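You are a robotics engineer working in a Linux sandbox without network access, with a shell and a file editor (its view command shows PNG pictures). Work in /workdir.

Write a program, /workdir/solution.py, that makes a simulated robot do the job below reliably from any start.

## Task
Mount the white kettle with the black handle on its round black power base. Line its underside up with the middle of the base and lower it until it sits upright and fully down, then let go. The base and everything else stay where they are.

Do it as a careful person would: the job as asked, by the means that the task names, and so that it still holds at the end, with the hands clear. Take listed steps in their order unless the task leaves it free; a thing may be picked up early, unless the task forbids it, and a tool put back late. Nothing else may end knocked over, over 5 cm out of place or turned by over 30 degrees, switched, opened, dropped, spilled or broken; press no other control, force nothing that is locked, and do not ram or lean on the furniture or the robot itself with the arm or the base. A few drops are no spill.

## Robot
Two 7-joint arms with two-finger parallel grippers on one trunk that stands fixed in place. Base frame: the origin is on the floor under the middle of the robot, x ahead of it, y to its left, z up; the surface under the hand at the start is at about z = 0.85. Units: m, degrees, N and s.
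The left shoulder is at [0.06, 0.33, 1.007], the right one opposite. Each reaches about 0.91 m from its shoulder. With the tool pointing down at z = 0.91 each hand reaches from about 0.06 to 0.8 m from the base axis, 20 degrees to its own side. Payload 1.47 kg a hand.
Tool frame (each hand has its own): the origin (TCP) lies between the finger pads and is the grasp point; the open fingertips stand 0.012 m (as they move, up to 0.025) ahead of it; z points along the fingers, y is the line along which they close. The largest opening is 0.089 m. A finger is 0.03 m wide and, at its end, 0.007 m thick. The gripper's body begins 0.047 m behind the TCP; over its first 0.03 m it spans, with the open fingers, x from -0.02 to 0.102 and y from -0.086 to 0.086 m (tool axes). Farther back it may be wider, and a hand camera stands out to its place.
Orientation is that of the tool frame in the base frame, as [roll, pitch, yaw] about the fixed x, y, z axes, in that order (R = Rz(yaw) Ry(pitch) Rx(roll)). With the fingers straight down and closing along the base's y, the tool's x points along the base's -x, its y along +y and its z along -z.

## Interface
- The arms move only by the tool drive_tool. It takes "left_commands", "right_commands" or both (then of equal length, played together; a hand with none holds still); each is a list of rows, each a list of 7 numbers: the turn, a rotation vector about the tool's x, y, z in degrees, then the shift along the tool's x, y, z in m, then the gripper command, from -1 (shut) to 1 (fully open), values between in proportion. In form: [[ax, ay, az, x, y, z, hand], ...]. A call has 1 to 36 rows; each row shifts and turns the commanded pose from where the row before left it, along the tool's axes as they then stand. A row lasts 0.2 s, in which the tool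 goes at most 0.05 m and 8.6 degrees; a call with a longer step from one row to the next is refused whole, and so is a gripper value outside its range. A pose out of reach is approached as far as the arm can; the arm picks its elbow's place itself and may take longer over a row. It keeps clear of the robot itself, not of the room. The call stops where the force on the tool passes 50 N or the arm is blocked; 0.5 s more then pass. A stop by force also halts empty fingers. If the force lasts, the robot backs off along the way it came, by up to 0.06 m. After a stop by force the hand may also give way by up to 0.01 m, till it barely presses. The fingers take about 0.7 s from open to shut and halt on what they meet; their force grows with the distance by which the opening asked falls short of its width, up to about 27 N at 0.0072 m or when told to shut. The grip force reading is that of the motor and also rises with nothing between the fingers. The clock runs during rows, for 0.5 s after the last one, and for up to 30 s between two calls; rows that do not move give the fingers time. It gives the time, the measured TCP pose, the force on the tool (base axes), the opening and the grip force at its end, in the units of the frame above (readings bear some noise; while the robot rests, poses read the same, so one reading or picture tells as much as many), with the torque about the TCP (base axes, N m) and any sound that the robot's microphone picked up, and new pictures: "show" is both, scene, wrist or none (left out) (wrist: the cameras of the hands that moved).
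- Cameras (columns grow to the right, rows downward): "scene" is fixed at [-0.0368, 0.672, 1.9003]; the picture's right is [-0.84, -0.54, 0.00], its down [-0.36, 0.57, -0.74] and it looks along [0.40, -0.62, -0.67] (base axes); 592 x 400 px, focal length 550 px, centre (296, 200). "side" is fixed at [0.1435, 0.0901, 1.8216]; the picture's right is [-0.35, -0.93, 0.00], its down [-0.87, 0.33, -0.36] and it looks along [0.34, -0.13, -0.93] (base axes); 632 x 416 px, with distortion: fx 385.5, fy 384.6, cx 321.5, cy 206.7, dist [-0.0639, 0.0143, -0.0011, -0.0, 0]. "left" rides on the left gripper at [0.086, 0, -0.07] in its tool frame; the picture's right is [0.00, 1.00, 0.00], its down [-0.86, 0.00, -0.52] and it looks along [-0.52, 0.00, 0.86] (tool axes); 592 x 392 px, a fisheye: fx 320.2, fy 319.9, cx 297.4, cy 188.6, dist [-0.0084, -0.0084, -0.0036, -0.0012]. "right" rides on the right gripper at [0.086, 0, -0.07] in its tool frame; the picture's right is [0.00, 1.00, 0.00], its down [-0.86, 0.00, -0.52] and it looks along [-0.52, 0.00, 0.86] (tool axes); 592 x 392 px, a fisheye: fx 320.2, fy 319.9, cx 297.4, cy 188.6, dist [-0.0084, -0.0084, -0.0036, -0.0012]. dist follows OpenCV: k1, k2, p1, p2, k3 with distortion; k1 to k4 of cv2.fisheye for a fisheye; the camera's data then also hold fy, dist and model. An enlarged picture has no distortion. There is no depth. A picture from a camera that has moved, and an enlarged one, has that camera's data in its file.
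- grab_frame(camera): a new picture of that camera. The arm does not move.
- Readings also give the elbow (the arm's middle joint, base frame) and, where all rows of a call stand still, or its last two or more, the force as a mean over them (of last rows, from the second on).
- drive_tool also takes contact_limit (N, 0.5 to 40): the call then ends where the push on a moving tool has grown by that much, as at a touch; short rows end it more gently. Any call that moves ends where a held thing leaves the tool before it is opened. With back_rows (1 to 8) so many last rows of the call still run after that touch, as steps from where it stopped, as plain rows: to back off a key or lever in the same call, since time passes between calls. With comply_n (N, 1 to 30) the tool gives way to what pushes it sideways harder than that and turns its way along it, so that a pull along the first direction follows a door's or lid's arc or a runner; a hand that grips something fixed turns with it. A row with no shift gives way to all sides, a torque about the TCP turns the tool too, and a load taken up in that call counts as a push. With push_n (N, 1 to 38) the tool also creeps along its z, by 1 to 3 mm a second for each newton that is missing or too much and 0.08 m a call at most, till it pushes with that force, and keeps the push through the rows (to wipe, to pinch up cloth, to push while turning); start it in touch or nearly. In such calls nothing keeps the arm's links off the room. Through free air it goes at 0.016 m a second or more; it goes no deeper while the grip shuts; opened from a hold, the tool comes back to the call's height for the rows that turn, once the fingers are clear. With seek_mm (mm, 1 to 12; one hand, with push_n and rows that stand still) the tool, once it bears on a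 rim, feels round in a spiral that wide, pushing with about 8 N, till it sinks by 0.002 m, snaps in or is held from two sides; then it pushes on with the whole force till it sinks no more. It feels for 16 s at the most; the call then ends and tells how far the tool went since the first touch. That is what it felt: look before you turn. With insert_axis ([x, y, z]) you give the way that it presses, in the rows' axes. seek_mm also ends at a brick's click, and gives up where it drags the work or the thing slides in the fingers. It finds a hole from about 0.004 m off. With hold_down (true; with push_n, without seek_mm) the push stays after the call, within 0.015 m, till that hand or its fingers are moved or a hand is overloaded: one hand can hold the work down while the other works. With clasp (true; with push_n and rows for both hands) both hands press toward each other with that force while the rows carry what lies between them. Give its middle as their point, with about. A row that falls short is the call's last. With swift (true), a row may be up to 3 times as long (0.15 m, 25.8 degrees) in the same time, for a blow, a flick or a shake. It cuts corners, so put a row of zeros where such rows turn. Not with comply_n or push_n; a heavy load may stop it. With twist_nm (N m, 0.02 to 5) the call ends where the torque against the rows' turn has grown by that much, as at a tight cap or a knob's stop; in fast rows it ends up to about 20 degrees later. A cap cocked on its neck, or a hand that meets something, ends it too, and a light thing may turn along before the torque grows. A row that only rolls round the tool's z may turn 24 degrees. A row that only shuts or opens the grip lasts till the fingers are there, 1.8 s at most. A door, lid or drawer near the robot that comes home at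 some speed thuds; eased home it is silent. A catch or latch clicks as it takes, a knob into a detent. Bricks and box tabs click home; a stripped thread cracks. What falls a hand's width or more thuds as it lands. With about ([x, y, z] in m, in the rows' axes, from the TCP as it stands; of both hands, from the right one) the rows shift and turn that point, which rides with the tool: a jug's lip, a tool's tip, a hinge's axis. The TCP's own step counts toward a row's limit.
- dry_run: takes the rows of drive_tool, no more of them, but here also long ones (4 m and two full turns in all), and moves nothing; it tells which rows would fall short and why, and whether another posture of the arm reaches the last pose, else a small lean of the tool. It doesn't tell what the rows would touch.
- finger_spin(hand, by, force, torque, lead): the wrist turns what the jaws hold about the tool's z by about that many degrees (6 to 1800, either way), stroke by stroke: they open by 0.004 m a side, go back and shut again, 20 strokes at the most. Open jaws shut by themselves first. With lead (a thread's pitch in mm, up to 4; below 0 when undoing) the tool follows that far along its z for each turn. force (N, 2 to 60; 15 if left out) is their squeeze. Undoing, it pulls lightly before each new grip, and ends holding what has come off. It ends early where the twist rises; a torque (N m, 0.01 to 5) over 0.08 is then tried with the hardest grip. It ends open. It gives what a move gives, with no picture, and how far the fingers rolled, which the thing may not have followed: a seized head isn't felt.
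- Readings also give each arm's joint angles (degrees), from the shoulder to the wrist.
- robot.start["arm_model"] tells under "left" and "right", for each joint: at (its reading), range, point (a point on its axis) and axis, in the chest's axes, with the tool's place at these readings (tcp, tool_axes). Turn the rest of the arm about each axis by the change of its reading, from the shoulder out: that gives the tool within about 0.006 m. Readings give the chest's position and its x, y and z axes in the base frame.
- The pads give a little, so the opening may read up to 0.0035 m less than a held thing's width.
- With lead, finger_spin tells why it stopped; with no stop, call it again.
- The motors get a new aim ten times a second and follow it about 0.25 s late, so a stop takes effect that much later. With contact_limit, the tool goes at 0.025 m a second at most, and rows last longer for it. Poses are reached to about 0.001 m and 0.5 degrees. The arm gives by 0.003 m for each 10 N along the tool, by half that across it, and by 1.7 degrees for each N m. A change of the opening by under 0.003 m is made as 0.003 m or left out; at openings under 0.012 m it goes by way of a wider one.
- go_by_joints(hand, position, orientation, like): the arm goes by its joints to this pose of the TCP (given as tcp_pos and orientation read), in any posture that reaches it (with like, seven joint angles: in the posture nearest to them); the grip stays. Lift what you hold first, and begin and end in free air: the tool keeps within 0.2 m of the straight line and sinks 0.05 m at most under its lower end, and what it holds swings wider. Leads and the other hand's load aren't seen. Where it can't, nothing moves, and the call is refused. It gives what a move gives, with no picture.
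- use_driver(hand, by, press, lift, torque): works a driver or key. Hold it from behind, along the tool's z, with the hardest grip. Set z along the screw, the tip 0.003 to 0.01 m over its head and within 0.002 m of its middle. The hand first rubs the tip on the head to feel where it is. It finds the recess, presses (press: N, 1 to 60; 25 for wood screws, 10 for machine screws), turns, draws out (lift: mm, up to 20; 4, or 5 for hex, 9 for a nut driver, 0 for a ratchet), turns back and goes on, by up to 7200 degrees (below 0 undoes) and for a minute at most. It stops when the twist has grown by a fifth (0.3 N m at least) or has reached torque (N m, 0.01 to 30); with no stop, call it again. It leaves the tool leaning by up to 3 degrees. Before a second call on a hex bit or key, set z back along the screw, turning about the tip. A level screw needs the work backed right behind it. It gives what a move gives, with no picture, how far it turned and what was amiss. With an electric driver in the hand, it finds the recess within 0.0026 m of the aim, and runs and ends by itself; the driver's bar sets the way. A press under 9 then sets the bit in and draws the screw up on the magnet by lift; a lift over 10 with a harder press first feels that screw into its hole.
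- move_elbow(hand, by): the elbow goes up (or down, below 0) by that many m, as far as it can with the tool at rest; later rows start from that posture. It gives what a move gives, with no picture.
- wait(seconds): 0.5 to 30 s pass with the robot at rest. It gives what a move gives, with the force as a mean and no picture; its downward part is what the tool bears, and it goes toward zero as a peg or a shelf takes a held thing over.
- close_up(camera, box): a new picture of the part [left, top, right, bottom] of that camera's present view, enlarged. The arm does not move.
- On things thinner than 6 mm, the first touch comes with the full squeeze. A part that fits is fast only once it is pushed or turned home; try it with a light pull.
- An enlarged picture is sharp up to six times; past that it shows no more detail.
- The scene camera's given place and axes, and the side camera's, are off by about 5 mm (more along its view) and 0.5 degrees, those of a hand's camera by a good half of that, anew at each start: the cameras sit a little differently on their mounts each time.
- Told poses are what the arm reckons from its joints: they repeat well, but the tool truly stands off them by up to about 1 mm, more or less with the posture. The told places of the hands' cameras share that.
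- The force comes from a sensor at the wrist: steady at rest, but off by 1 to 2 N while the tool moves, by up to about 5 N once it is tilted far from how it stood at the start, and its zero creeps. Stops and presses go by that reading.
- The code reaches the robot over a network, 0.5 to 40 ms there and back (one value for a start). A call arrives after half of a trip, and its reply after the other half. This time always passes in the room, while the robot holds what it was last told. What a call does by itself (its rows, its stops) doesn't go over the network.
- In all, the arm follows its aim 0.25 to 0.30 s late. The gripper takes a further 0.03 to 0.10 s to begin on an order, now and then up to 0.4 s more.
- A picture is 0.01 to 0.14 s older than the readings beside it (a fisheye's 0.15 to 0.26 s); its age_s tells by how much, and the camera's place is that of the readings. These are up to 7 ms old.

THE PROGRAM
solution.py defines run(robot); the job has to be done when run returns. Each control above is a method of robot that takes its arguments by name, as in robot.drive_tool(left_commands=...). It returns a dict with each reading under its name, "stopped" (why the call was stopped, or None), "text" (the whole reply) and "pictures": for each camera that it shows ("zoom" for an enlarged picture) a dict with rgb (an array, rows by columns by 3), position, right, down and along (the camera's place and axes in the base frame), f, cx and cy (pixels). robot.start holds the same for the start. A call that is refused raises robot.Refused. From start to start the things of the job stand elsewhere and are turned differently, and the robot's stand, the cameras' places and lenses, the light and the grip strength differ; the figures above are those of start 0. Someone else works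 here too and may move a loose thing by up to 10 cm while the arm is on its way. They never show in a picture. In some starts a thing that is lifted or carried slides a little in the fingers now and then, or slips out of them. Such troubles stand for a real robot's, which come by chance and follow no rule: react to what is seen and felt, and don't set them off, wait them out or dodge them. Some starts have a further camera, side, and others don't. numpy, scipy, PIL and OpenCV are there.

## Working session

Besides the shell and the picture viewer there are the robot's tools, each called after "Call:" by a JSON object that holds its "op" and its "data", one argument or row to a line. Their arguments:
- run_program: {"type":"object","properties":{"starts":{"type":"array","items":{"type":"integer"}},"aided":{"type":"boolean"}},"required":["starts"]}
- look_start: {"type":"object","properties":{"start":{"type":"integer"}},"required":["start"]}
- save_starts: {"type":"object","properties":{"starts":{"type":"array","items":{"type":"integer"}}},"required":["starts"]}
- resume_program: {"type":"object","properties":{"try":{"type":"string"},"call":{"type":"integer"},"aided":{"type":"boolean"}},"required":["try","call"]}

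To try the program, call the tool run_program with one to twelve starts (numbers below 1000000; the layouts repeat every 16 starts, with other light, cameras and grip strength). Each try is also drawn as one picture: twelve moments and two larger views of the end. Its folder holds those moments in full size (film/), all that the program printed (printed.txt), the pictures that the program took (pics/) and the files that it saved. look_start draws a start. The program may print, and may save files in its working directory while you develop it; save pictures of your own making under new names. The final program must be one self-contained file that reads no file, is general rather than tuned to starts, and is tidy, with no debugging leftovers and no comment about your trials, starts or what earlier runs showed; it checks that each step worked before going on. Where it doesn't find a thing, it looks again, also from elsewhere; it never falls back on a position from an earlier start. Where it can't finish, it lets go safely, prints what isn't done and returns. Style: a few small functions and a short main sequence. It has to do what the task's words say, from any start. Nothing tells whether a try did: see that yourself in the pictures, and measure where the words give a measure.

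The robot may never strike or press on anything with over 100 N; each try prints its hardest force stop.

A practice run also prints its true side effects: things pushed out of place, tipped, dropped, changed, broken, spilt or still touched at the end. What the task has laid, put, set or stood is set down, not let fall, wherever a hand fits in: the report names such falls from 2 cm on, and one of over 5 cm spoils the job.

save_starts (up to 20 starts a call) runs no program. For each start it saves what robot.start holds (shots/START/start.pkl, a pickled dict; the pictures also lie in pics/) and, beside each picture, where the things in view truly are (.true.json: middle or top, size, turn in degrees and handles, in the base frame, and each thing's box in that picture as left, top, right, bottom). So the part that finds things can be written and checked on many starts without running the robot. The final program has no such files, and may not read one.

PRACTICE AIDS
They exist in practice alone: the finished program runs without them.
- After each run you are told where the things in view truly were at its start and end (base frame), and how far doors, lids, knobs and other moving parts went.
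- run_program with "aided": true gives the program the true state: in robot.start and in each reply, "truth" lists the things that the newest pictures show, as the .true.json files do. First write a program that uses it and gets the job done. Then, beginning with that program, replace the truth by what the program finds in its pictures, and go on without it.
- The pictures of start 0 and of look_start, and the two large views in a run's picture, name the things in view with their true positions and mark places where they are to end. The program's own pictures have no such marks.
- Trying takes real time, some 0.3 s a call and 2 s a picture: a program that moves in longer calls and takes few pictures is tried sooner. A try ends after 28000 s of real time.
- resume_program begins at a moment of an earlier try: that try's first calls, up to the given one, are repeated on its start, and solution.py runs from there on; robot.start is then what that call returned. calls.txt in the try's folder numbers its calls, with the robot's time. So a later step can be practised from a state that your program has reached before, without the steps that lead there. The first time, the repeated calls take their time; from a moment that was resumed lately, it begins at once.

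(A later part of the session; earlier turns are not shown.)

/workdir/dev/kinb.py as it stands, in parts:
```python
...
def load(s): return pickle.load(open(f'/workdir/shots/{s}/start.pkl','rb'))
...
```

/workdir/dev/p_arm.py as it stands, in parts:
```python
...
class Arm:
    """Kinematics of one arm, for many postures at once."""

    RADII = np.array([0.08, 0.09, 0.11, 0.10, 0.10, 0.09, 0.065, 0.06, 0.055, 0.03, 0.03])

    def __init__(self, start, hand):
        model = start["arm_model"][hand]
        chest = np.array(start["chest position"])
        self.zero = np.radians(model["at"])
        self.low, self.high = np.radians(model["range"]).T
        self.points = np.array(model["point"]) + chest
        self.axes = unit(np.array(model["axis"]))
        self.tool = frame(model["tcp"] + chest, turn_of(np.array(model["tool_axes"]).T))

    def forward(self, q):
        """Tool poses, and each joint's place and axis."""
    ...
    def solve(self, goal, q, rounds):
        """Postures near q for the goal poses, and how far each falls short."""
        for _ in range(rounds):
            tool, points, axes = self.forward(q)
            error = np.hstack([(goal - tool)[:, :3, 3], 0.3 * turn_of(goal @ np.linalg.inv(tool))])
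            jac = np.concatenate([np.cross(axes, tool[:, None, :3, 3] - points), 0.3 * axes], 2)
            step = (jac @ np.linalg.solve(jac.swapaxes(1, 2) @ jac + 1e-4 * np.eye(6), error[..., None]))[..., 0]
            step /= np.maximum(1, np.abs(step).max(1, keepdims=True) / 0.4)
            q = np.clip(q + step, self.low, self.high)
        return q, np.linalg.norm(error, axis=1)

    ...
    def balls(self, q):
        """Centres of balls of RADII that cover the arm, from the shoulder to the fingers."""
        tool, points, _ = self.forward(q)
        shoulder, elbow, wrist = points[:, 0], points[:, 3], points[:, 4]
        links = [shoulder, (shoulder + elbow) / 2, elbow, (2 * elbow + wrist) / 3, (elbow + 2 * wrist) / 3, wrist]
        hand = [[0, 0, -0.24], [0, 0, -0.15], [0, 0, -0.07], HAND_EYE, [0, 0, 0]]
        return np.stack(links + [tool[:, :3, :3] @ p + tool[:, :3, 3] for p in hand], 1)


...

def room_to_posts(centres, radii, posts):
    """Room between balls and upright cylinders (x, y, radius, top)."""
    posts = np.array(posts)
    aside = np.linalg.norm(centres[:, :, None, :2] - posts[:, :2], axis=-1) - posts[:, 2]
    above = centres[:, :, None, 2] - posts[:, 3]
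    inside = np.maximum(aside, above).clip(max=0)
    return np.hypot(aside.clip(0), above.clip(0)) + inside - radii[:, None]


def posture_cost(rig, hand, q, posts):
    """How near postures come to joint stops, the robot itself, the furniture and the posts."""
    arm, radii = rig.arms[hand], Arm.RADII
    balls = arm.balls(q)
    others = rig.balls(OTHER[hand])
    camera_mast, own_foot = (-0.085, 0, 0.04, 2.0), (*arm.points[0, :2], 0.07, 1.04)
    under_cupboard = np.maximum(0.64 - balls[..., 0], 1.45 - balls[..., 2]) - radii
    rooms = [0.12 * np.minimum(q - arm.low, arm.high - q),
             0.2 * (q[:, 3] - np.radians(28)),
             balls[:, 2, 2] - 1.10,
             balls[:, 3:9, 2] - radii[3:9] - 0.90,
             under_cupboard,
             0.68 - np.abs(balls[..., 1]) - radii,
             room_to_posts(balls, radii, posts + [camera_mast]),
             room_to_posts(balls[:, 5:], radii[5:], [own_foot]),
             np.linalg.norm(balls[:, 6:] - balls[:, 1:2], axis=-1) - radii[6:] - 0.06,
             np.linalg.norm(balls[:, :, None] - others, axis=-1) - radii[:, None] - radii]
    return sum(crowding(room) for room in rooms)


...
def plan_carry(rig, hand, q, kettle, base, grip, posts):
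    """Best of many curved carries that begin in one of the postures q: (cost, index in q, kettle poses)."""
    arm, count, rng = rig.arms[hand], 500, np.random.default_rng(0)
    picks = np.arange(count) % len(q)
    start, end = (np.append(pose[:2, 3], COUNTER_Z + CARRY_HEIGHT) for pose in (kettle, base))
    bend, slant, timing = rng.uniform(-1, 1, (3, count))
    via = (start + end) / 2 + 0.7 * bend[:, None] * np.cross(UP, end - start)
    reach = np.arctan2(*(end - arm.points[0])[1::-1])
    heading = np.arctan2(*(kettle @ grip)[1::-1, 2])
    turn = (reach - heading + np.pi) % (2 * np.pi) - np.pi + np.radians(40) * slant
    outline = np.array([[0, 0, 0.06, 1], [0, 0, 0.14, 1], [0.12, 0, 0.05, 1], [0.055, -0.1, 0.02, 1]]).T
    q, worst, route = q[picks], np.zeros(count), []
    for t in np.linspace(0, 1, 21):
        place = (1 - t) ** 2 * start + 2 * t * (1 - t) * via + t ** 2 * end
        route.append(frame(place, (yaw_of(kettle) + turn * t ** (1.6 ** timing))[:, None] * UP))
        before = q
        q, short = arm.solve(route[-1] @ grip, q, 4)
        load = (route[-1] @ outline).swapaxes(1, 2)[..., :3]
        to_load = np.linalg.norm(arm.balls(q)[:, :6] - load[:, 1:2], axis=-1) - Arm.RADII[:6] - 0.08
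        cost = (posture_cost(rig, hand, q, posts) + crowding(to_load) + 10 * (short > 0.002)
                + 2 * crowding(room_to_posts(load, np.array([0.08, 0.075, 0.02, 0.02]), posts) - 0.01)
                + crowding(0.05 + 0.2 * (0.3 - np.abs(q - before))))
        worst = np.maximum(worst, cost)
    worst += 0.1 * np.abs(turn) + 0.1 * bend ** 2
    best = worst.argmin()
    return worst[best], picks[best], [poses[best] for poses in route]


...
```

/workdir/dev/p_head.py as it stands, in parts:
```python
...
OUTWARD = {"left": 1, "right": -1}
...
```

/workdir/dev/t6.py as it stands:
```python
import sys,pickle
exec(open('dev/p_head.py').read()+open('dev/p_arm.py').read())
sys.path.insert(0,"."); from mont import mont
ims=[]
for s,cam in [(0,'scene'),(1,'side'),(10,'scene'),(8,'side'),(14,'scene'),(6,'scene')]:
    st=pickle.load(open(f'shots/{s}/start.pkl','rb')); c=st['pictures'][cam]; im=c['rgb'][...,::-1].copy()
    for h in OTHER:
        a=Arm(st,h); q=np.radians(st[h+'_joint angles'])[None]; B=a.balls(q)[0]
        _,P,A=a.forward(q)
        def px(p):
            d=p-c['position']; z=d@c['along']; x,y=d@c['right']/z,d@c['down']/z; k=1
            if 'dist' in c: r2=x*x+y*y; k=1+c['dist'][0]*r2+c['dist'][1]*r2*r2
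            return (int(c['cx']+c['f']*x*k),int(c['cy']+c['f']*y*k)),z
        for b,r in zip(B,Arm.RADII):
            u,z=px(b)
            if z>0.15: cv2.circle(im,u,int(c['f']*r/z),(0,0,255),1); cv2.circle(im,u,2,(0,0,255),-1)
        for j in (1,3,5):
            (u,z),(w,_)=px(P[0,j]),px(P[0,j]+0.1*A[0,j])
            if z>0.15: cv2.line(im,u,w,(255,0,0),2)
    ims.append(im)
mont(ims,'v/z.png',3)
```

View /workdir/v/z.png

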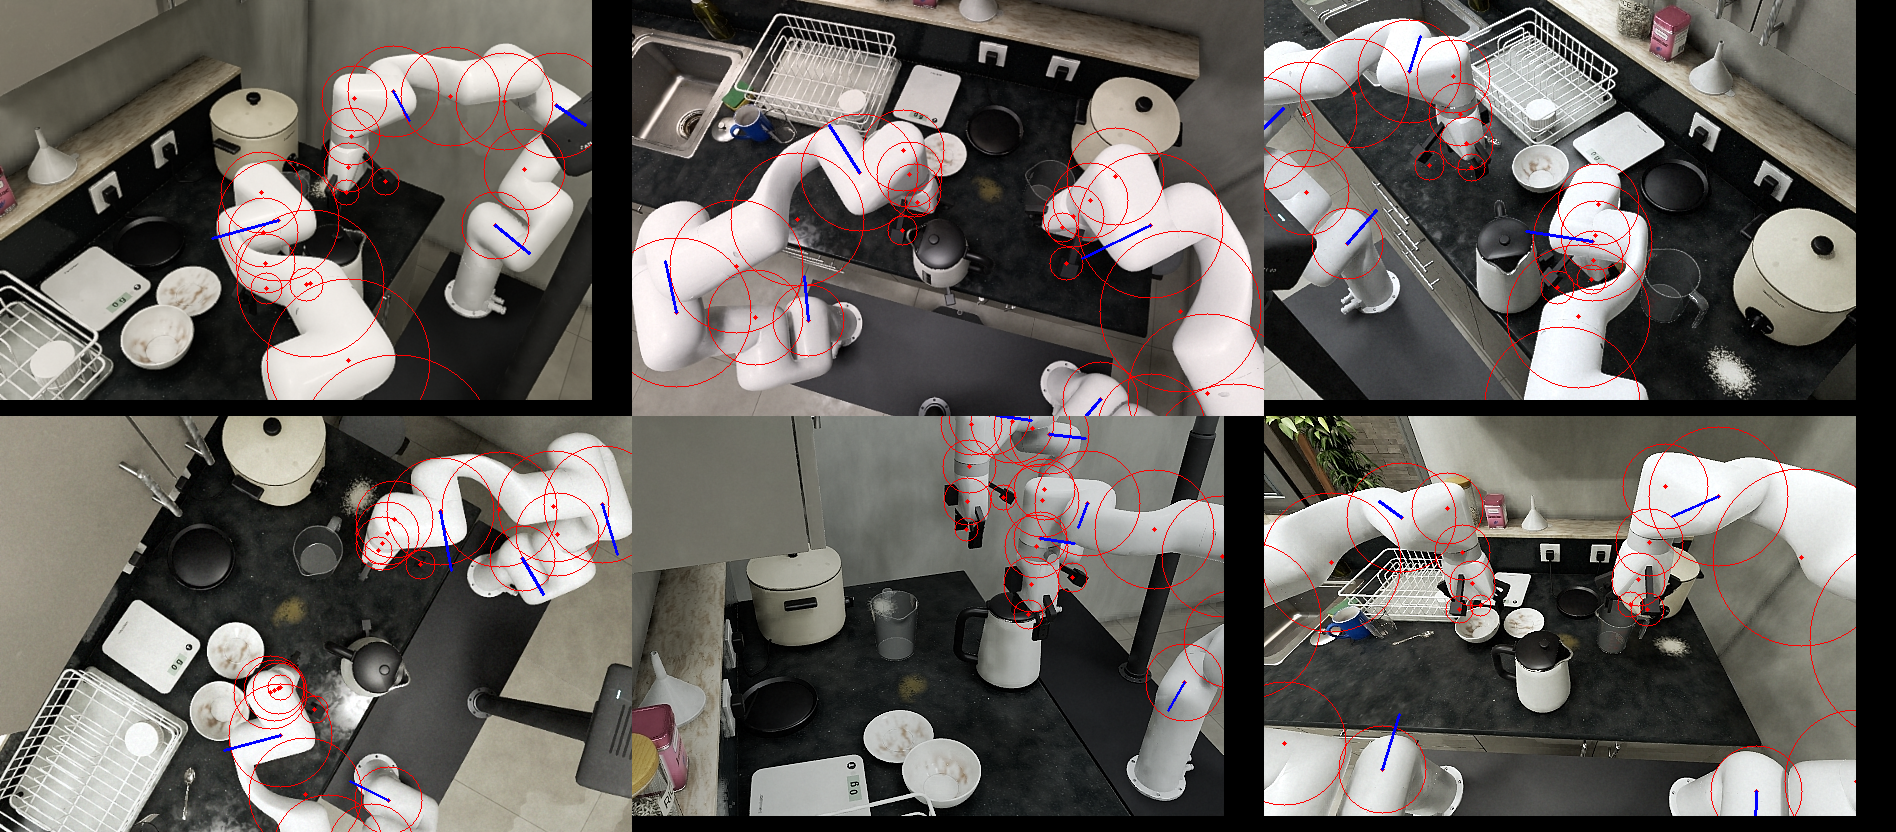

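```bash
cd /workdir; python3 - <<'E'
s=open('dev/p_arm.py').read()
s=s.replace("RADII = np.array([0.08, 0.09, 0.11, 0.10, 0.10, 0.09, 0.065, 0.06, 0.055, 0.03, 0.03])","RADII = np.array([70, 65, 70, 95, 65, 60, 50, 50, 60, 65, 55, 55, 30, 30]) / 1000")
s=s.replace("""        model = start["arm_model"][hand]
""","""        model, self.outward = start["arm_model"][hand], OUTWARD[hand]
""")
a=s.index("        tool, points, _ = self.forward(q)\n        shoulder"); b=s.index("        hand = [[0, 0, -0.24]")
s=s[:a]+"""        tool, points, axes = self.forward(q)
        shoulder, elbow, wrist = points[:, 0], points[:, 3], points[:, 4]
        _, a2, _, a4, a5, a6, _ = self.outward * axes.swapaxes(0, 1)
        links = [shoulder, shoulder - 0.085 * a2, (shoulder + elbow) / 2 - 0.03 * a2, elbow - 0.04 * a4,
                 wrist + 0.26 * a5, wrist + 0.17 * a5, wrist + 0.09 * a5 + 0.07 * a6, wrist + 0.07 * a6, wrist]
"""+s[b:]
s=s.replace("balls[:, 2, 2] - 1.10,","balls[:, 3, 2] - 1.10,").replace("balls[:, 3:9, 2] - radii[3:9] - 0.90,","balls[:, 4:12, 2] - radii[4:12] - 0.90,")
s=s.replace("room_to_posts(balls[:, 5:], radii[5:], [own_foot]),","room_to_posts(balls[:, 6:], radii[6:], [own_foot]),")
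s=s.replace("np.linalg.norm(balls[:, 6:] - balls[:, 1:2], axis=-1) - radii[6:] - 0.06,","room_between(balls[:, 6:], radii[6:], balls[:, :3], radii[:3]),")
s=s.replace("np.linalg.norm(balls[:, :, None] - others, axis=-1) - radii[:, None] - radii]","room_between(balls, radii, others[None], radii)]")
s=s.replace("to_load = np.linalg.norm(arm.balls(q)[:, :6] - load[:, 1:2], axis=-1) - Arm.RADII[:6] - 0.08","to_load = room_between(arm.balls(q)[:, :10], Arm.RADII[:10], load[:, :2], 0.08)")
s=s.replace('''def room_to_posts(''','''def room_between(centres, radii, other_centres, other_radii):
    return np.linalg.norm(centres[:, :, None] - other_centres[:, None], axis=-1) - radii[:, None] - other_radii


def room_to_posts(''')
open('dev/p_arm.py','w').write(s)
E
python3 dev/t6.py; python3 dev/t5.py
```

```text
left (np.float64(0.029358348035461557), array([  49.,  -46.,    4.,  103.,  -16.,  100., -144.]))
right (np.float64(0.031790535530119256), array([  64.,  -45.,    0.,  103.,  -23.,  103., -136.]))
right (np.float64(0.14066439683551102), array([ 70., -19., -56.,  73.,   5., 110., 114.]))
left (np.float64(0.14241876802100684), array([ 48., -12., -46.,  72.,  14., 111., 106.]))
0 58 [0.37  inf 1.51 1.37] left -1 [  39.  -45.   15.  139.  159.  -31. -146.] 1.9
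1 -94 [ inf 2.19 0.32 2.28] right -1 [  40.   38.  -31.   53.   49.  148. -141.] 1.9
2 -88 [ inf 0.68  inf 0.37] right 1 [ 61. -26.  11. 134. -60.  63.  93.] 1.4
3 -101 [ inf 0.96 0.39 0.99] right -1 [   2.   27.   19.   68.   28.  136. -132.] 1.9
4 -171 [0.42 0.81 0.38  inf] right -1 [ 49. -38.  -4. 145.  62.  51. -84.] 1.9
5 7 [0.27 0.41  inf 0.4 ] left -1 [  -5.  -26.  -13.  133.   54.   86. -111.] 1.8
6 83 [5.67 2.13 0.48  inf] right -1 [ 66.  18.  34.  88. -67.  97. 113.] 1.9
8 5 [0.29 2.34  inf 1.62] left -1 [   6.  -43.  -12.  145.   54.   78. -102.] 1.8
9 77 [ 2.85 15.33 10.6    inf] left -1 [  35.  -70.    9.  148.  156.  -50. -146.] 1.9
10 60 [1.16  inf 5.7  1.16] right 1 [ 14.  53.  44.  39.  26. 108. -98.] 1.8
11 -54 [0.52 0.36  inf 3.53] left 1 [ 34.  -2.  36. 109. -56.  93. 116.] 1.9
12 -84 [0.53 0.75  inf 0.8 ] left -1 [  -3.   54.   65.   46.    9.  132. -110.] 2.0
13 35 [0.65 1.13  inf 0.41] right 1 [  57.   12.  -31.   95.   66.   89. -111.] 1.8
14 -18 [0.54  inf  inf 0.99] left -1 [ -28.   36.   58.   78. -149.  -75.   86.] 1.4
15 0 [0.25  inf  inf 0.8 ] left -1 [ -10.   -0.    4.  108.   60.   84. -112.] 1.5
```

View /workdir/v/z.png

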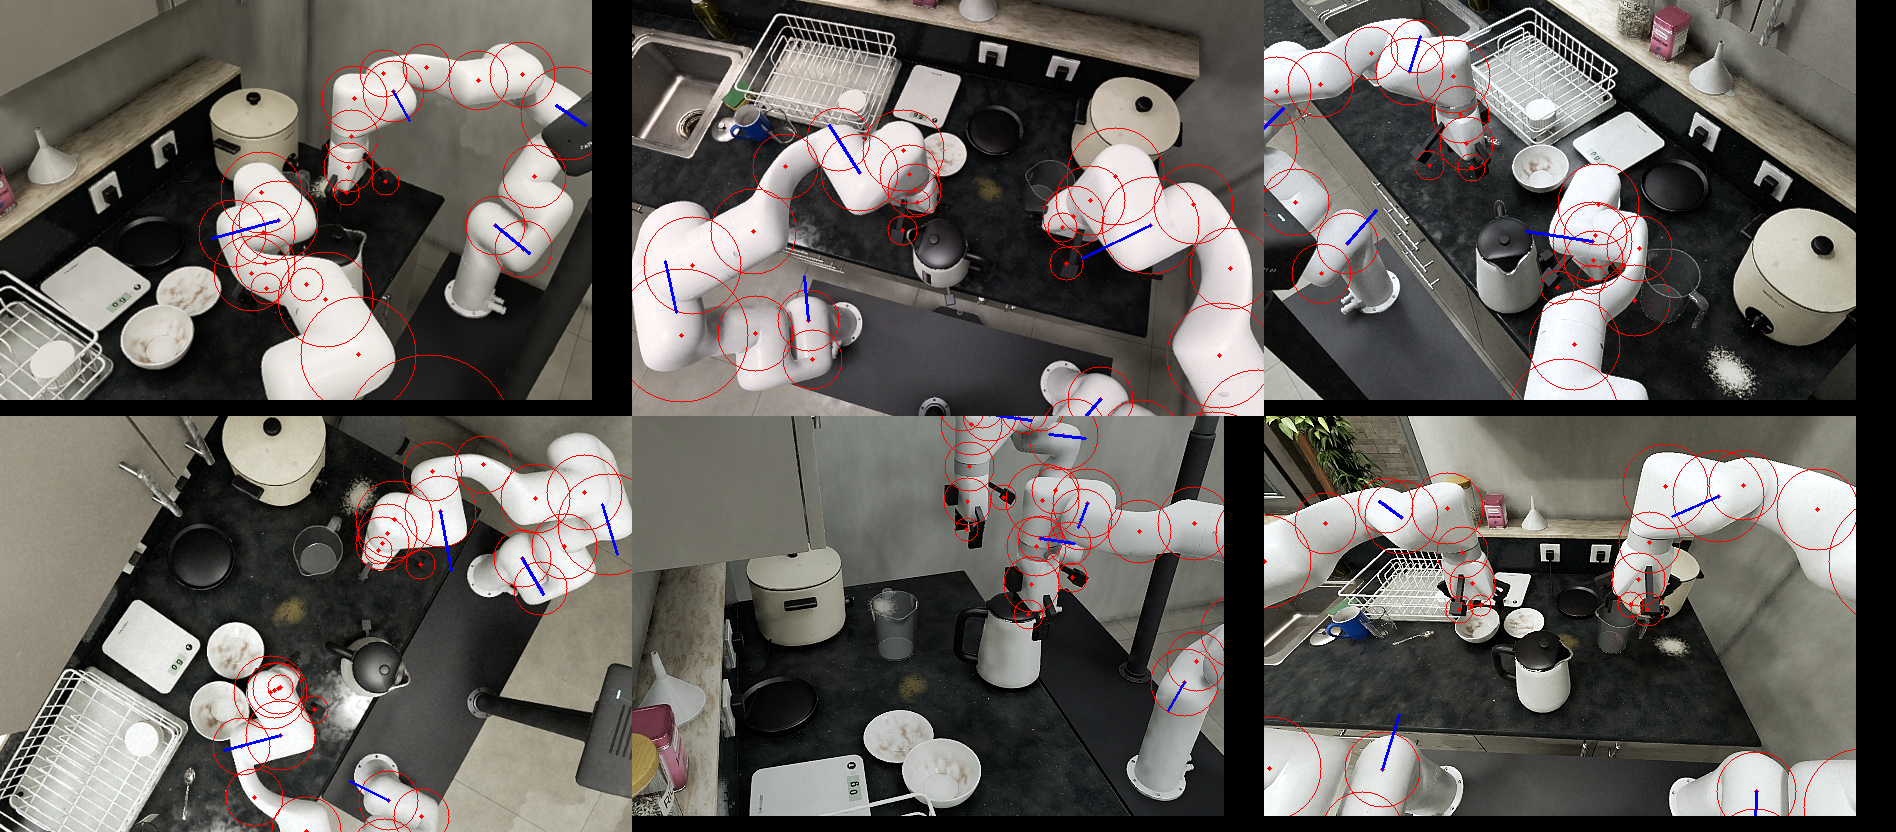

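```bash
cd /workdir; ls; ls dev runs; cat dev/p_head.py; cat dev/p_arm.py
```

```text
dev
mont.py
pics
res.sh
runs
shots
show.py
solution.py
start0
v
dev:
common.py
e1.py
e2.py
e3.py
e4.py
e5.py
kin.py
kinb.py
meas.py
p_arm.py
p_head.py
t1.py
t2.py
t3.py
t4.py
t5.py
t6.py

runs:
002_start1
002_start13
002_start4
002_start5
003_start5
004_start1
005_start5
006_start1
006_start5
006_start6
"""Mount the kettle on its power base.

One hand takes the upright of the handle from the side, with a finger through the
loop, so that the kettle stays level. The other hand's camera watches it. Kettle,
base and their tall neighbours are found by fitting their outlines to the pictures.
Poses are 4 x 4 matrices in the robot's base frame; lengths are in metres.
"""
import cv2
import numpy as np
from scipy.spatial.transform import Rotation

OUTWARD = {"left": 1, "right": -1}
OTHER = {"left": "right", "right": "left"}
UP = np.array([0.0, 0.0, 1.0])
COUNTER_Z = 0.85
SEAT_HEIGHT = 0.016         # floor of the base's dish, over the counter
CARRY_HEIGHT = 0.042        # the kettle's foot on its way, over the counter
HAND_EYE = np.array([0.086, 0.0, -0.07])
EYE_SLANT = np.radians(31)  # between a hand camera's view and the fingers
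BAR_POINT = np.array([0.1235, 0.0, 0.125])  # where the handle is held, in the kettle's frame
BAR_LEAN = np.radians(3.5)
HAND_DIP = np.radians(30)
AJAR, SHUT, WIDE = 0.05, -1.0, 1.0


class Trouble(Exception):
    """A step did not work."""


# ---------------------------------------------------------------- geometry

def unit(v):
    return v / np.linalg.norm(v, axis=-1, keepdims=True)


def frame(position=(0, 0, 0), turn=(0, 0, 0)):
    """Pose, or stack of poses, from positions and rotation vectors."""
    position, turn = np.broadcast_arrays(np.asarray(position, float), np.asarray(turn, float))
    pose = np.tile(np.eye(4), position.shape[:-1] + (1, 1))
    pose[..., :3, :3] = Rotation.from_rotvec(turn.copy()).as_matrix()
    pose[..., :3, 3] = position
    return pose


def turn_of(matrix):
    return Rotation.from_matrix(matrix[..., :3, :3]).as_rotvec()


def yaw_of(pose):
    return np.arctan2(pose[1, 0], pose[0, 0])


def tilt_of(pose):
    return np.degrees(np.arccos(min(1.0, pose[2, 2])))


def gap(a, b):
    """Level distance between two poses."""
    return np.hypot(*(a[:2, 3] - b[:2, 3]))


def moved(pose, points):
    return points @ pose[:3, :3].T + pose[:3, 3]


def handle_grip(side):
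    """The tool's pose in the kettle's frame, coming at the handle from side +1 or -1."""
    bar = np.array([-np.sin(BAR_LEAN), 0.0, np.cos(BAR_LEAN)])
    across = np.array([0.0, side, 0.0])
    z = np.cos(HAND_DIP) * across - np.sin(HAND_DIP) * bar
    x = np.sin(HAND_DIP) * across + np.cos(HAND_DIP) * bar
    grip = frame(BAR_POINT)
    grip[:3, :3] = np.column_stack([x, np.cross(z, x), z])
    return grip


def backed_off(tool, back, up=0.0):
    return frame(up * UP) @ tool @ frame([0, 0, -back])


def viewing_pose(eye, target):
    """Tool pose that puts its camera at eye, with target in the picture just clear of the fingers."""
    ray = np.subtract(target, eye)
    pitch = np.arctan2(np.hypot(*ray[:2]), -ray[2]) - EYE_SLANT + np.radians(10)
    tool = frame(eye, np.arctan2(ray[1], ray[0]) * UP) @ frame(turn=[0, np.pi - pitch, 0])
    return tool @ frame(-HAND_EYE)


# ---------------------------------------------------------------- arms and routes

class Arm:
    """Kinematics of one arm, for many postures at once."""

    RADII = np.array([70, 65, 70, 95, 65, 60, 50, 50, 60, 65, 55, 55, 30, 30]) / 1000

    def __init__(self, start, hand):
        model, self.outward = start["arm_model"][hand], OUTWARD[hand]
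        chest = np.array(start["chest position"])
        self.zero = np.radians(model["at"])
        self.low, self.high = np.radians(model["range"]).T
        self.points = np.array(model["point"]) + chest
        self.axes = unit(np.array(model["axis"]))
        self.tool = frame(model["tcp"] + chest, turn_of(np.array(model["tool_axes"]).T))

    def forward(self, q):
        """Tool poses, and each joint's place and axis."""
        pose, points, axes = np.tile(np.eye(4), (len(q), 1, 1)), [], []
        for point, axis, angle in zip(self.points, self.axes, (q - self.zero).T):
            points.append(pose[:, :3, :3] @ point + pose[:, :3, 3])
            axes.append(pose[:, :3, :3] @ axis)
            pose = pose @ frame(point, angle[:, None] * axis) @ frame(-point)
        return pose @ self.tool, np.stack(points, 1), np.stack(axes, 1)

    def solve(self, goal, q, rounds):
        """Postures near q for the goal poses, and how far each falls short."""
        for _ in range(rounds):
            tool, points, axes = self.forward(q)
            error = np.hstack([(goal - tool)[:, :3, 3], 0.3 * turn_of(goal @ np.linalg.inv(tool))])
            jac = np.concatenate([np.cross(axes, tool[:, None, :3, 3] - points), 0.3 * axes], 2)
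            step = (jac @ np.linalg.solve(jac.swapaxes(1, 2) @ jac + 1e-4 * np.eye(6), error[..., None]))[..., 0]
            step /= np.maximum(1, np.abs(step).max(1, keepdims=True) / 0.4)
            q = np.clip(q + step, self.low, self.high)
        return q, np.linalg.norm(error, axis=1)

    def postures(self, goal, now):
        """A spread of postures that reach the goal."""
        seeds = np.random.default_rng(0).uniform(self.low, self.high, (200, 7))
        q, short = self.solve(goal, np.vstack([now, seeds]), 40)
        return q[short < 1e-3]

    def balls(self, q):
        """Centres of balls of RADII that cover the arm, from the shoulder to the fingers."""
        tool, points, axes = self.forward(q)
        shoulder, elbow, wrist = points[:, 0], points[:, 3], points[:, 4]
        _, a2, _, a4, a5, a6, _ = self.outward * axes.swapaxes(0, 1)
        links = [shoulder, shoulder - 0.085 * a2, (shoulder + elbow) / 2 - 0.03 * a2, elbow - 0.04 * a4,
                 wrist + 0.26 * a5, wrist + 0.17 * a5, wrist + 0.09 * a5 + 0.07 * a6, wrist + 0.07 * a6, wrist]
        hand = [[0, 0, -0.24], [0, 0, -0.15], [0, 0, -0.07], HAND_EYE, [0, 0, 0]]
        return np.stack(links + [tool[:, :3, :3] @ p + tool[:, :3, 3] for p in hand], 1)


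def crowding(room):
    """Cost of the room left (in m, any number of values per posture) falling under 5 cm."""
    return (np.clip(0.05 - room, 0, None) ** 2).reshape(len(room), -1).max(1) / 0.05 ** 2


def room_between(centres, radii, other_centres, other_radii):
    return np.linalg.norm(centres[:, :, None] - other_centres[:, None], axis=-1) - radii[:, None] - other_radii


def room_to_posts(centres, radii, posts):
    """Room between balls and upright cylinders (x, y, radius, top)."""
    posts = np.array(posts)
    aside = np.linalg.norm(centres[:, :, None, :2] - posts[:, :2], axis=-1) - posts[:, 2]
    above = centres[:, :, None, 2] - posts[:, 3]
    inside = np.maximum(aside, above).clip(max=0)
    return np.hypot(aside.clip(0), above.clip(0)) + inside - radii[:, None]


def posture_cost(rig, hand, q, posts):
    """How near postures come to joint stops, the robot itself, the furniture and the posts."""
    arm, radii = rig.arms[hand], Arm.RADII
    balls = arm.balls(q)
    others = rig.balls(OTHER[hand])
    camera_mast, own_foot = (-0.085, 0, 0.04, 2.0), (*arm.points[0, :2], 0.07, 1.04)
    under_cupboard = np.maximum(0.64 - balls[..., 0], 1.45 - balls[..., 2]) - radii
    rooms = [0.12 * np.minimum(q - arm.low, arm.high - q),
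             0.2 * (q[:, 3] - np.radians(28)),
             balls[:, 3, 2] - 1.10,
             balls[:, 4:12, 2] - radii[4:12] - 0.90,
             under_cupboard,
             0.68 - np.abs(balls[..., 1]) - radii,
             room_to_posts(balls, radii, posts + [camera_mast]),
             room_to_posts(balls[:, 6:], radii[6:], [own_foot]),
             room_between(balls[:, 6:], radii[6:], balls[:, :3], radii[:3]),
             room_between(balls, radii, others[None], radii)]
    return sum(crowding(room) for room in rooms)


def swing_cost(rig, hand, q, posts):
    """Cost of going by the joints from the present posture to each of q."""
    now = rig.joints(hand)
    costs = [posture_cost(rig, hand, now + t * (q - now), posts) for t in np.linspace(0.1, 1, 10)]
    return np.max(costs, 0) + 0.02 * np.abs(q - now).sum(1)


def plan_carry(rig, hand, q, kettle, base, grip, posts):
    """Best of many curved carries that begin in one of the postures q: (cost, index in q, kettle poses)."""
    arm, count, rng = rig.arms[hand], 500, np.random.default_rng(0)
    picks = np.arange(count) % len(q)
    start, end = (np.append(pose[:2, 3], COUNTER_Z + CARRY_HEIGHT) for pose in (kettle, base))
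    bend, slant, timing = rng.uniform(-1, 1, (3, count))
    via = (start + end) / 2 + 0.7 * bend[:, None] * np.cross(UP, end - start)
    reach = np.arctan2(*(end - arm.points[0])[1::-1])
    heading = np.arctan2(*(kettle @ grip)[1::-1, 2])
    turn = (reach - heading + np.pi) % (2 * np.pi) - np.pi + np.radians(40) * slant
    outline = np.array([[0, 0, 0.06, 1], [0, 0, 0.14, 1], [0.12, 0, 0.05, 1], [0.055, -0.1, 0.02, 1]]).T
    q, worst, route = q[picks], np.zeros(count), []
    for t in np.linspace(0, 1, 21):
        place = (1 - t) ** 2 * start + 2 * t * (1 - t) * via + t ** 2 * end
        route.append(frame(place, (yaw_of(kettle) + turn * t ** (1.6 ** timing))[:, None] * UP))
        before = q
        q, short = arm.solve(route[-1] @ grip, q, 4)
        load = (route[-1] @ outline).swapaxes(1, 2)[..., :3]
        to_load = room_between(arm.balls(q)[:, :10], Arm.RADII[:10], load[:, :2], 0.08)
        cost = (posture_cost(rig, hand, q, posts) + crowding(to_load) + 10 * (short > 0.002)
                + 2 * crowding(room_to_posts(load, np.array([0.08, 0.075, 0.02, 0.02]), posts) - 0.01)
                + crowding(0.05 + 0.2 * (0.3 - np.abs(q - before))))
        worst = np.maximum(worst, cost)
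    worst += 0.1 * np.abs(turn) + 0.1 * bend ** 2
    best = worst.argmin()
    return worst[best], picks[best], [poses[best] for poses in route]


def plan_pick(rig, hand, side, kettle, base, posts):
    """Cost of doing the job with this hand from this side of the handle, and the posture to begin in."""
    arm, grip = rig.arms[hand], handle_grip(side)
    first = q = arm.postures(backed_off(kettle @ grip, 0.1, 0.1), rig.joints(hand))
    if not len(q):
        return np.inf, None
    cost = swing_cost(rig, hand, q, posts + [kettle_post(kettle)])
    for back, up in ((0.1, 0.05), (0.1, 0), (0.05, 0), (0, 0)):
        q, short = arm.solve(backed_off(kettle @ grip, back, up), q, 5)
        cost = np.maximum(cost, posture_cost(rig, hand, q, posts) + 10 * (short > 0.002))
    good = np.argsort(cost)[:25]
    good = good[cost[good] < cost.min() + 0.5]
    carry_cost, index, _ = plan_carry(rig, hand, q[good], kettle, base, grip, posts)
    return carry_cost + cost[good[index]], first[good[index]]


def kettle_post(kettle):
    return (*kettle[:2, 3], 0.09, kettle[2, 3] + 0.22)
```

```bash
cd /workdir; cat dev/common.py; echo ------; cat dev/e5.py; echo ------; cat dev/t5.py; echo -----; cat show.py mont.py res.sh
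```

```text
import numpy as np, cv2, pickle
from scipy.spatial.transform import Rotation as Rot

def unit(v):
    v=np.asarray(v,float); return v/np.linalg.norm(v)
def pose(r,h):
    return np.array(r[h+'_tcp_pos'],float), Rot.from_euler('xyz',r[h+'_orientation'],degrees=True).as_matrix()
def rows_to(p0,R0,p1,R1,g,step=0.04,turn=7.5):
    rv=Rot.from_matrix(R0.T@R1).as_rotvec()
    n=int(max(1,np.ceil(np.linalg.norm(p1-p0)/step),np.ceil(np.degrees(np.linalg.norm(rv))/turn)))
    rows=[];R=R0
    for i in range(n):
        rows.append([*np.degrees(rv/n),*(R.T@(p1-p0)/n),g])
        R=R@Rot.from_rotvec(rv/n).as_matrix()
    return [[float(x) for x in r] for r in rows]
class Bot:
    def __init__(s,robot):
        s.r=robot; s.last=robot.start; s.g={'left':1.0,'right':1.0}
    def go(s,h,p,R=None,step=0.04,turn=7.5,**kw):
        p0,R0=pose(s.last,h)
        rows=rows_to(p0,R0,np.array(p,float),R0 if R is None else R,s.g[h],step,turn)
        for i in range(0,len(rows),36):
            s.last=s.r.drive_tool(**{h+'_commands':rows[i:i+36]},**kw)
            if s.last['stopped']: print('STOPPED',s.last['stopped']); break
        p1,R1=pose(s.last,h)
        print(h,'at',p1,'err',np.round(np.linalg.norm(p1-p),4),'F',s.last[h+'_force'],'T',s.last[h+'_wrist_torque'],'q',s.last[h+'_joint angles'],'w',s.last[h+'_gripper_width'])
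        return s.last
    def grip(s,h,g):
        s.g[h]=g
        s.last=s.r.drive_tool(**{h+'_commands':[[0,0,0,0,0,0,g]]*5})
        print('grip',s.last[h+'_gripper_width'],s.last[h+'_grasp_force'],s.last[h+'_force'],s.last[h+'_wrist_torque'])
CAM_P=np.array([0.086,0,-0.07])
CAM_R=np.array([[0,1,0],[-0.8565,0,-0.5161],[-0.5161,0,0.8565]]).T  # columns right, down, along in tool axes
def look_pose(eye,target,down_hint):
    a=unit(np.array(target)-np.array(eye)); d=np.array(down_hint,float); d=unit(d-a*(d@a)); r=np.cross(d,a)
    R=np.column_stack([r,d,a])@CAM_R.T
    R=Rot.from_matrix(R).as_matrix()
    return np.array(eye)-R@CAM_P,R
def thing(r,name):
    for t in r.get('truth',[]):
        if t['name']==name: return t
def grasp_pose(axis,yaw,r,z,tilt,cam_out=True):
    e=np.array([np.cos(yaw),np.sin(yaw),0]); up=np.array([0,0,1.]); t=np.radians(tilt)
    tz=-np.sin(t)*e-np.cos(t)*up; tx=np.cos(t)*e-np.sin(t)*up
    if not cam_out: tx=-tx
    return np.array([axis[0],axis[1],0.85])+r*e+z*up,np.column_stack([tx,np.cross(tz,tx),tz])
def kstate(r):
    k=thing(r,'kettle'); l=thing(r,'kettle lid')
    print('   K',k and (k['centre'],k['yaw'],k['tilt'],k['foot_top_z']),l and (l['centre'],l['now']))
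def side_grasp(axis,yaw,side,dip=0,r=0.086,z=0.183,z0=0.85,roll=0):
    e=np.array([np.cos(yaw),np.sin(yaw),0]); up=np.array([0,0,1.]); d=side*np.cross(up,e); t=np.radians(dip)
    tz=np.cos(t)*d-np.sin(t)*up; u=np.sin(t)*d+np.cos(t)*up
    tx=np.cos(np.radians(roll))*e+np.sin(np.radians(roll))*u
    return np.array([axis[0],axis[1],z0])+r*e+z*up,np.column_stack([tx,np.cross(tz,tx),tz])
def rpy(R): return [float(a) for a in Rot.from_matrix(R).as_euler('xyz',degrees=True)]
------
def segdist(p,a,b):
    t=np.clip(((p-a)*(b-a)).sum(-1)/((b-a)**2).sum(-1),0,1); return np.linalg.norm(p-a-t[...,None]*(b-a),axis=-1)
def run(robot):
    np.set_printoptions(precision=2,suppress=True,linewidth=220)
    b=Bot(robot); s0=robot.start
    k=np.array(thing(s0,'kettle lid')['centre'])[:2]; yaw=np.radians(thing(s0,'kettle')['yaw'])
    bt=thing(s0,'kettle base'); base=np.array(bt.get('top') or bt.get('centre'))[:2]
    h='left'; a=Arm(s0,h); rng=np.random.default_rng(0); dip=30
    p,R=pose(s0,'right'); b.go('right',[p[0],p[1],1.2]); b.go('right',[0.45,-0.35,1.2])
    p,R=pose(s0,h); b.go(h,[p[0],p[1],1.22])
    best=(-999,)
    for s in (-1,1):
      for df in np.radians([-60,-40,-20,0]):
        dy=(yaw+s*np.pi/2+np.radians(230))%(2*np.pi)-np.radians(230)
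        p,R=g_grasp(k,yaw,s,dip)
        q,ok=a.ik(p-0.1*R[:,2],R,a.seeds(150,rng)); q=q[ok]
        if not len(q): continue
        sc=np.full(len(q),99.); Q=[]
        via=np.array([0.55,thing(s0,'measuring jug')['centre'][1]+0.26])
        path=[(p-t*R[:,2],R) for t in (0.1,0.05,0)]+[g_grasp(k*(1-t)**2+2*t*(1-t)*via+base*t*t,dy*(1-t)+df*t-s*np.pi/2,s,dip,0.89) for t in np.linspace(0,1,19)]
        for pp,RR in path:
            q,ok=a.ik(pp,RR,q,5); x,X,P,A=a.fk(q); Q.append(q)
            m=np.degrees(np.minimum(q-a.lim[:,0],a.lim[:,1]-q).min(1))
            own=np.minimum(segdist(P[:,6],P[:,0],P[:,3]),segdist(P[:,4],P[:,0]-[0,0,.3],P[:,0]))
            sc=np.minimum.reduce([sc,np.where(ok,99,-99),m,(P[:,3,2]-1.08)*300,(P[:,4,2]-0.98)*500,(own-0.14)*500])
        i=sc.argmax()
        if sc[i]>best[0]: best=(sc[i],s,np.degrees(df),path,np.degrees(np.array(Q)[:,i]))
    sc,s,df,path,Q=best; print('plan',sc,s,df)
    p,R=path[0]
    b.last=robot.go_by_joints(hand=h,position=list(p+[0,0,0.1]),orientation=rpy(R),like=list(Q[0]))
    b.grip(h,0.0)
    import io,contextlib
    def go(i,**kw):
        with contextlib.redirect_stdout(io.StringIO()): b.go(h,*path[i],**kw)
        print(i,b.last['stopped'],np.round(b.last['left_joint angles']).astype(int),Q[i].round().astype(int),b.last['left_elbow'][2],np.linalg.norm(pose(b.last,h)[0]-path[i][0]).round(4),b.last['left_force'])
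    go(0); go(2,step=0.02); b.grip(h,-1); go(3,step=0.01)
    rows=sum([rows_to(*path[i],*path[i+1],-1,1,90) for i in range(3,21)],[])
    print(robot.dry_run(left_commands=rows)['text'])
    for i in range(5,22,2): go(i,step=0.03,turn=6)
    kstate(robot.grab_frame(camera='scene'))
    p,R=path[-1]
    b.go(h,p-[0,0,0.04],R,step=0.005,contact_limit=6,show='both'); kstate(b.last)
    b.grip(h,0); p,R=pose(b.last,h); b.go(h,p-0.1*R[:,2],R,step=0.02,show='both'); kstate(b.last)
------
import sys,pickle,time,json,glob
exec(open('dev/p_head.py').read()+open('dev/p_arm.py').read())
np.set_printoptions(precision=2,suppress=True,linewidth=220)
class Rig:
    def __init__(s,st):
        s.arms={h:Arm(st,h) for h in OTHER}; s.q={h:np.radians(st[h+'_joint angles']) for h in OTHER}
    def joints(s,h): return s.q[h]
    def balls(s,h): return s.arms[h].balls(s.q[h][None])[0]
    def travel(s,h,g,posts):
        q=s.arms[h].postures(g,s.q[h]); c=swing_cost(s,h,q,posts); s.q[h]=q[c.argmin()]; return c.min(),np.degrees(s.q[h]).round()
def layout(s):
    th={}
    for f in glob.glob(f'shots/{s}/pics/*.true.json'):
        for t in json.load(open(f))['things']: th[t['name']]=t
    k=frame([*th['kettle lid']['centre'][:2],.85],np.radians(th['kettle']['yaw'])*UP); b=th['kettle base']; b=frame([*(b.get('top') or b['centre'])[:2],.85])
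    o=np.array(th['saucer']['centre'][:2])-[.615,.167]
    posts=[(.548+o[0],-.165+o[1],.075,.995),(.565+o[0],.315+o[1],.075,.918),(.773+o[0],-.33+o[1],.15,1.08)]
    return k,b,posts
if __name__=='__main__':
  for s in [0,1,2,3,4,5,6,8,9,10,11,12,13,14,15]:
    rig=Rig(pickle.load(open(f'shots/{s}/start.pkl','rb'))); k,b,posts=layout(s); t=time.time()
    for h in OTHER:
        r=rig.travel(h,viewing_pose([.14,.2*OUTWARD[h],1.33],[.7,.1*OUTWARD[h],.85]),posts)
        if s==0: print(h,r)
    home=dict(rig.q); out=[]
    for h in OTHER:
        o=OTHER[h]; rig.q=dict(home); r=rig.travel(o,viewing_pose([.42,.40*OUTWARD[o],1.33],[.48,0,.9]),posts)
        if s==0: print(o,r)
        for side in (-1,1):
            c,q=plan_pick(rig,h,side,k,b,posts); out.append((c,h,side,q))
    c,h,side,q=min(out,key=lambda a:a[0])
    print(s,round(np.degrees(yaw_of(k))),np.array([a[0] for a in out]),h,side,np.degrees(q).round(),round(time.time()-t,1))
-----
import json,glob,pickle,sys,os
import numpy as np
ss=sorted(int(s) for s in os.listdir('shots'))
if len(sys.argv)>1: ss=[int(a) for a in sys.argv[1:]]
for s in ss:
    if not os.path.exists(f'shots/{s}/start.pkl'): continue
    th={}
    for f in glob.glob(f'shots/{s}/pics/*.true.json'):
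        for t in json.load(open(f))['things']: th[t['name']]=t
    d=pickle.load(open(f'shots/{s}/start.pkl','rb'))
    k=th.get('kettle');b=th.get('kettle base')
    print(s,'K',k and (k['centre'],k['yaw'],k['foot_top_z']),'B',b and {a:c for a,c in b.items() if a not in('name','box')}, 'saucer',th.get('saucer',{}).get('centre'))
    print('    L',d['left_tcp_pos'],'R',d['right_tcp_pos'],'scene',d['pictures']['scene']['position'],d['pictures']['scene']['f'], 'side' in d['pictures'] and d['pictures']['side']['position'], d['pictures']['left']['f'],d['pictures']['left']['rgb'].shape, d['pictures']['left'].get('model'))
import sys,cv2,numpy as np
def mont(files,out,cols=2,scale=1.0):
    ims=[cv2.imread(f) if isinstance(f,str) else f for f in files]
    ims=[i for i in ims if i is not None]
    ims=[cv2.resize(i,None,fx=scale,fy=scale,interpolation=cv2.INTER_CUBIC if scale>1 else cv2.INTER_AREA) for i in ims]
    h=max(i.shape[0] for i in ims);w=max(i.shape[1] for i in ims)
    rows=(len(ims)+cols-1)//cols
    M=np.zeros((rows*h,cols*w,3),np.uint8)
    for n,i in enumerate(ims):
        M[n//cols*h:n//cols*h+i.shape[0],n%cols*w:n%cols*w+i.shape[1]]=i
    cv2.imwrite(out,M)
if __name__=='__main__':
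    mont(sys.argv[4:],sys.argv[1],int(sys.argv[2]),float(sys.argv[3]))
#!/bin/bash
n=$(ls runs | tail -n 1 | cut -d_ -f1); for d in runs/${n}_*; do echo "## $d"; cat $d/printed.txt; done
```

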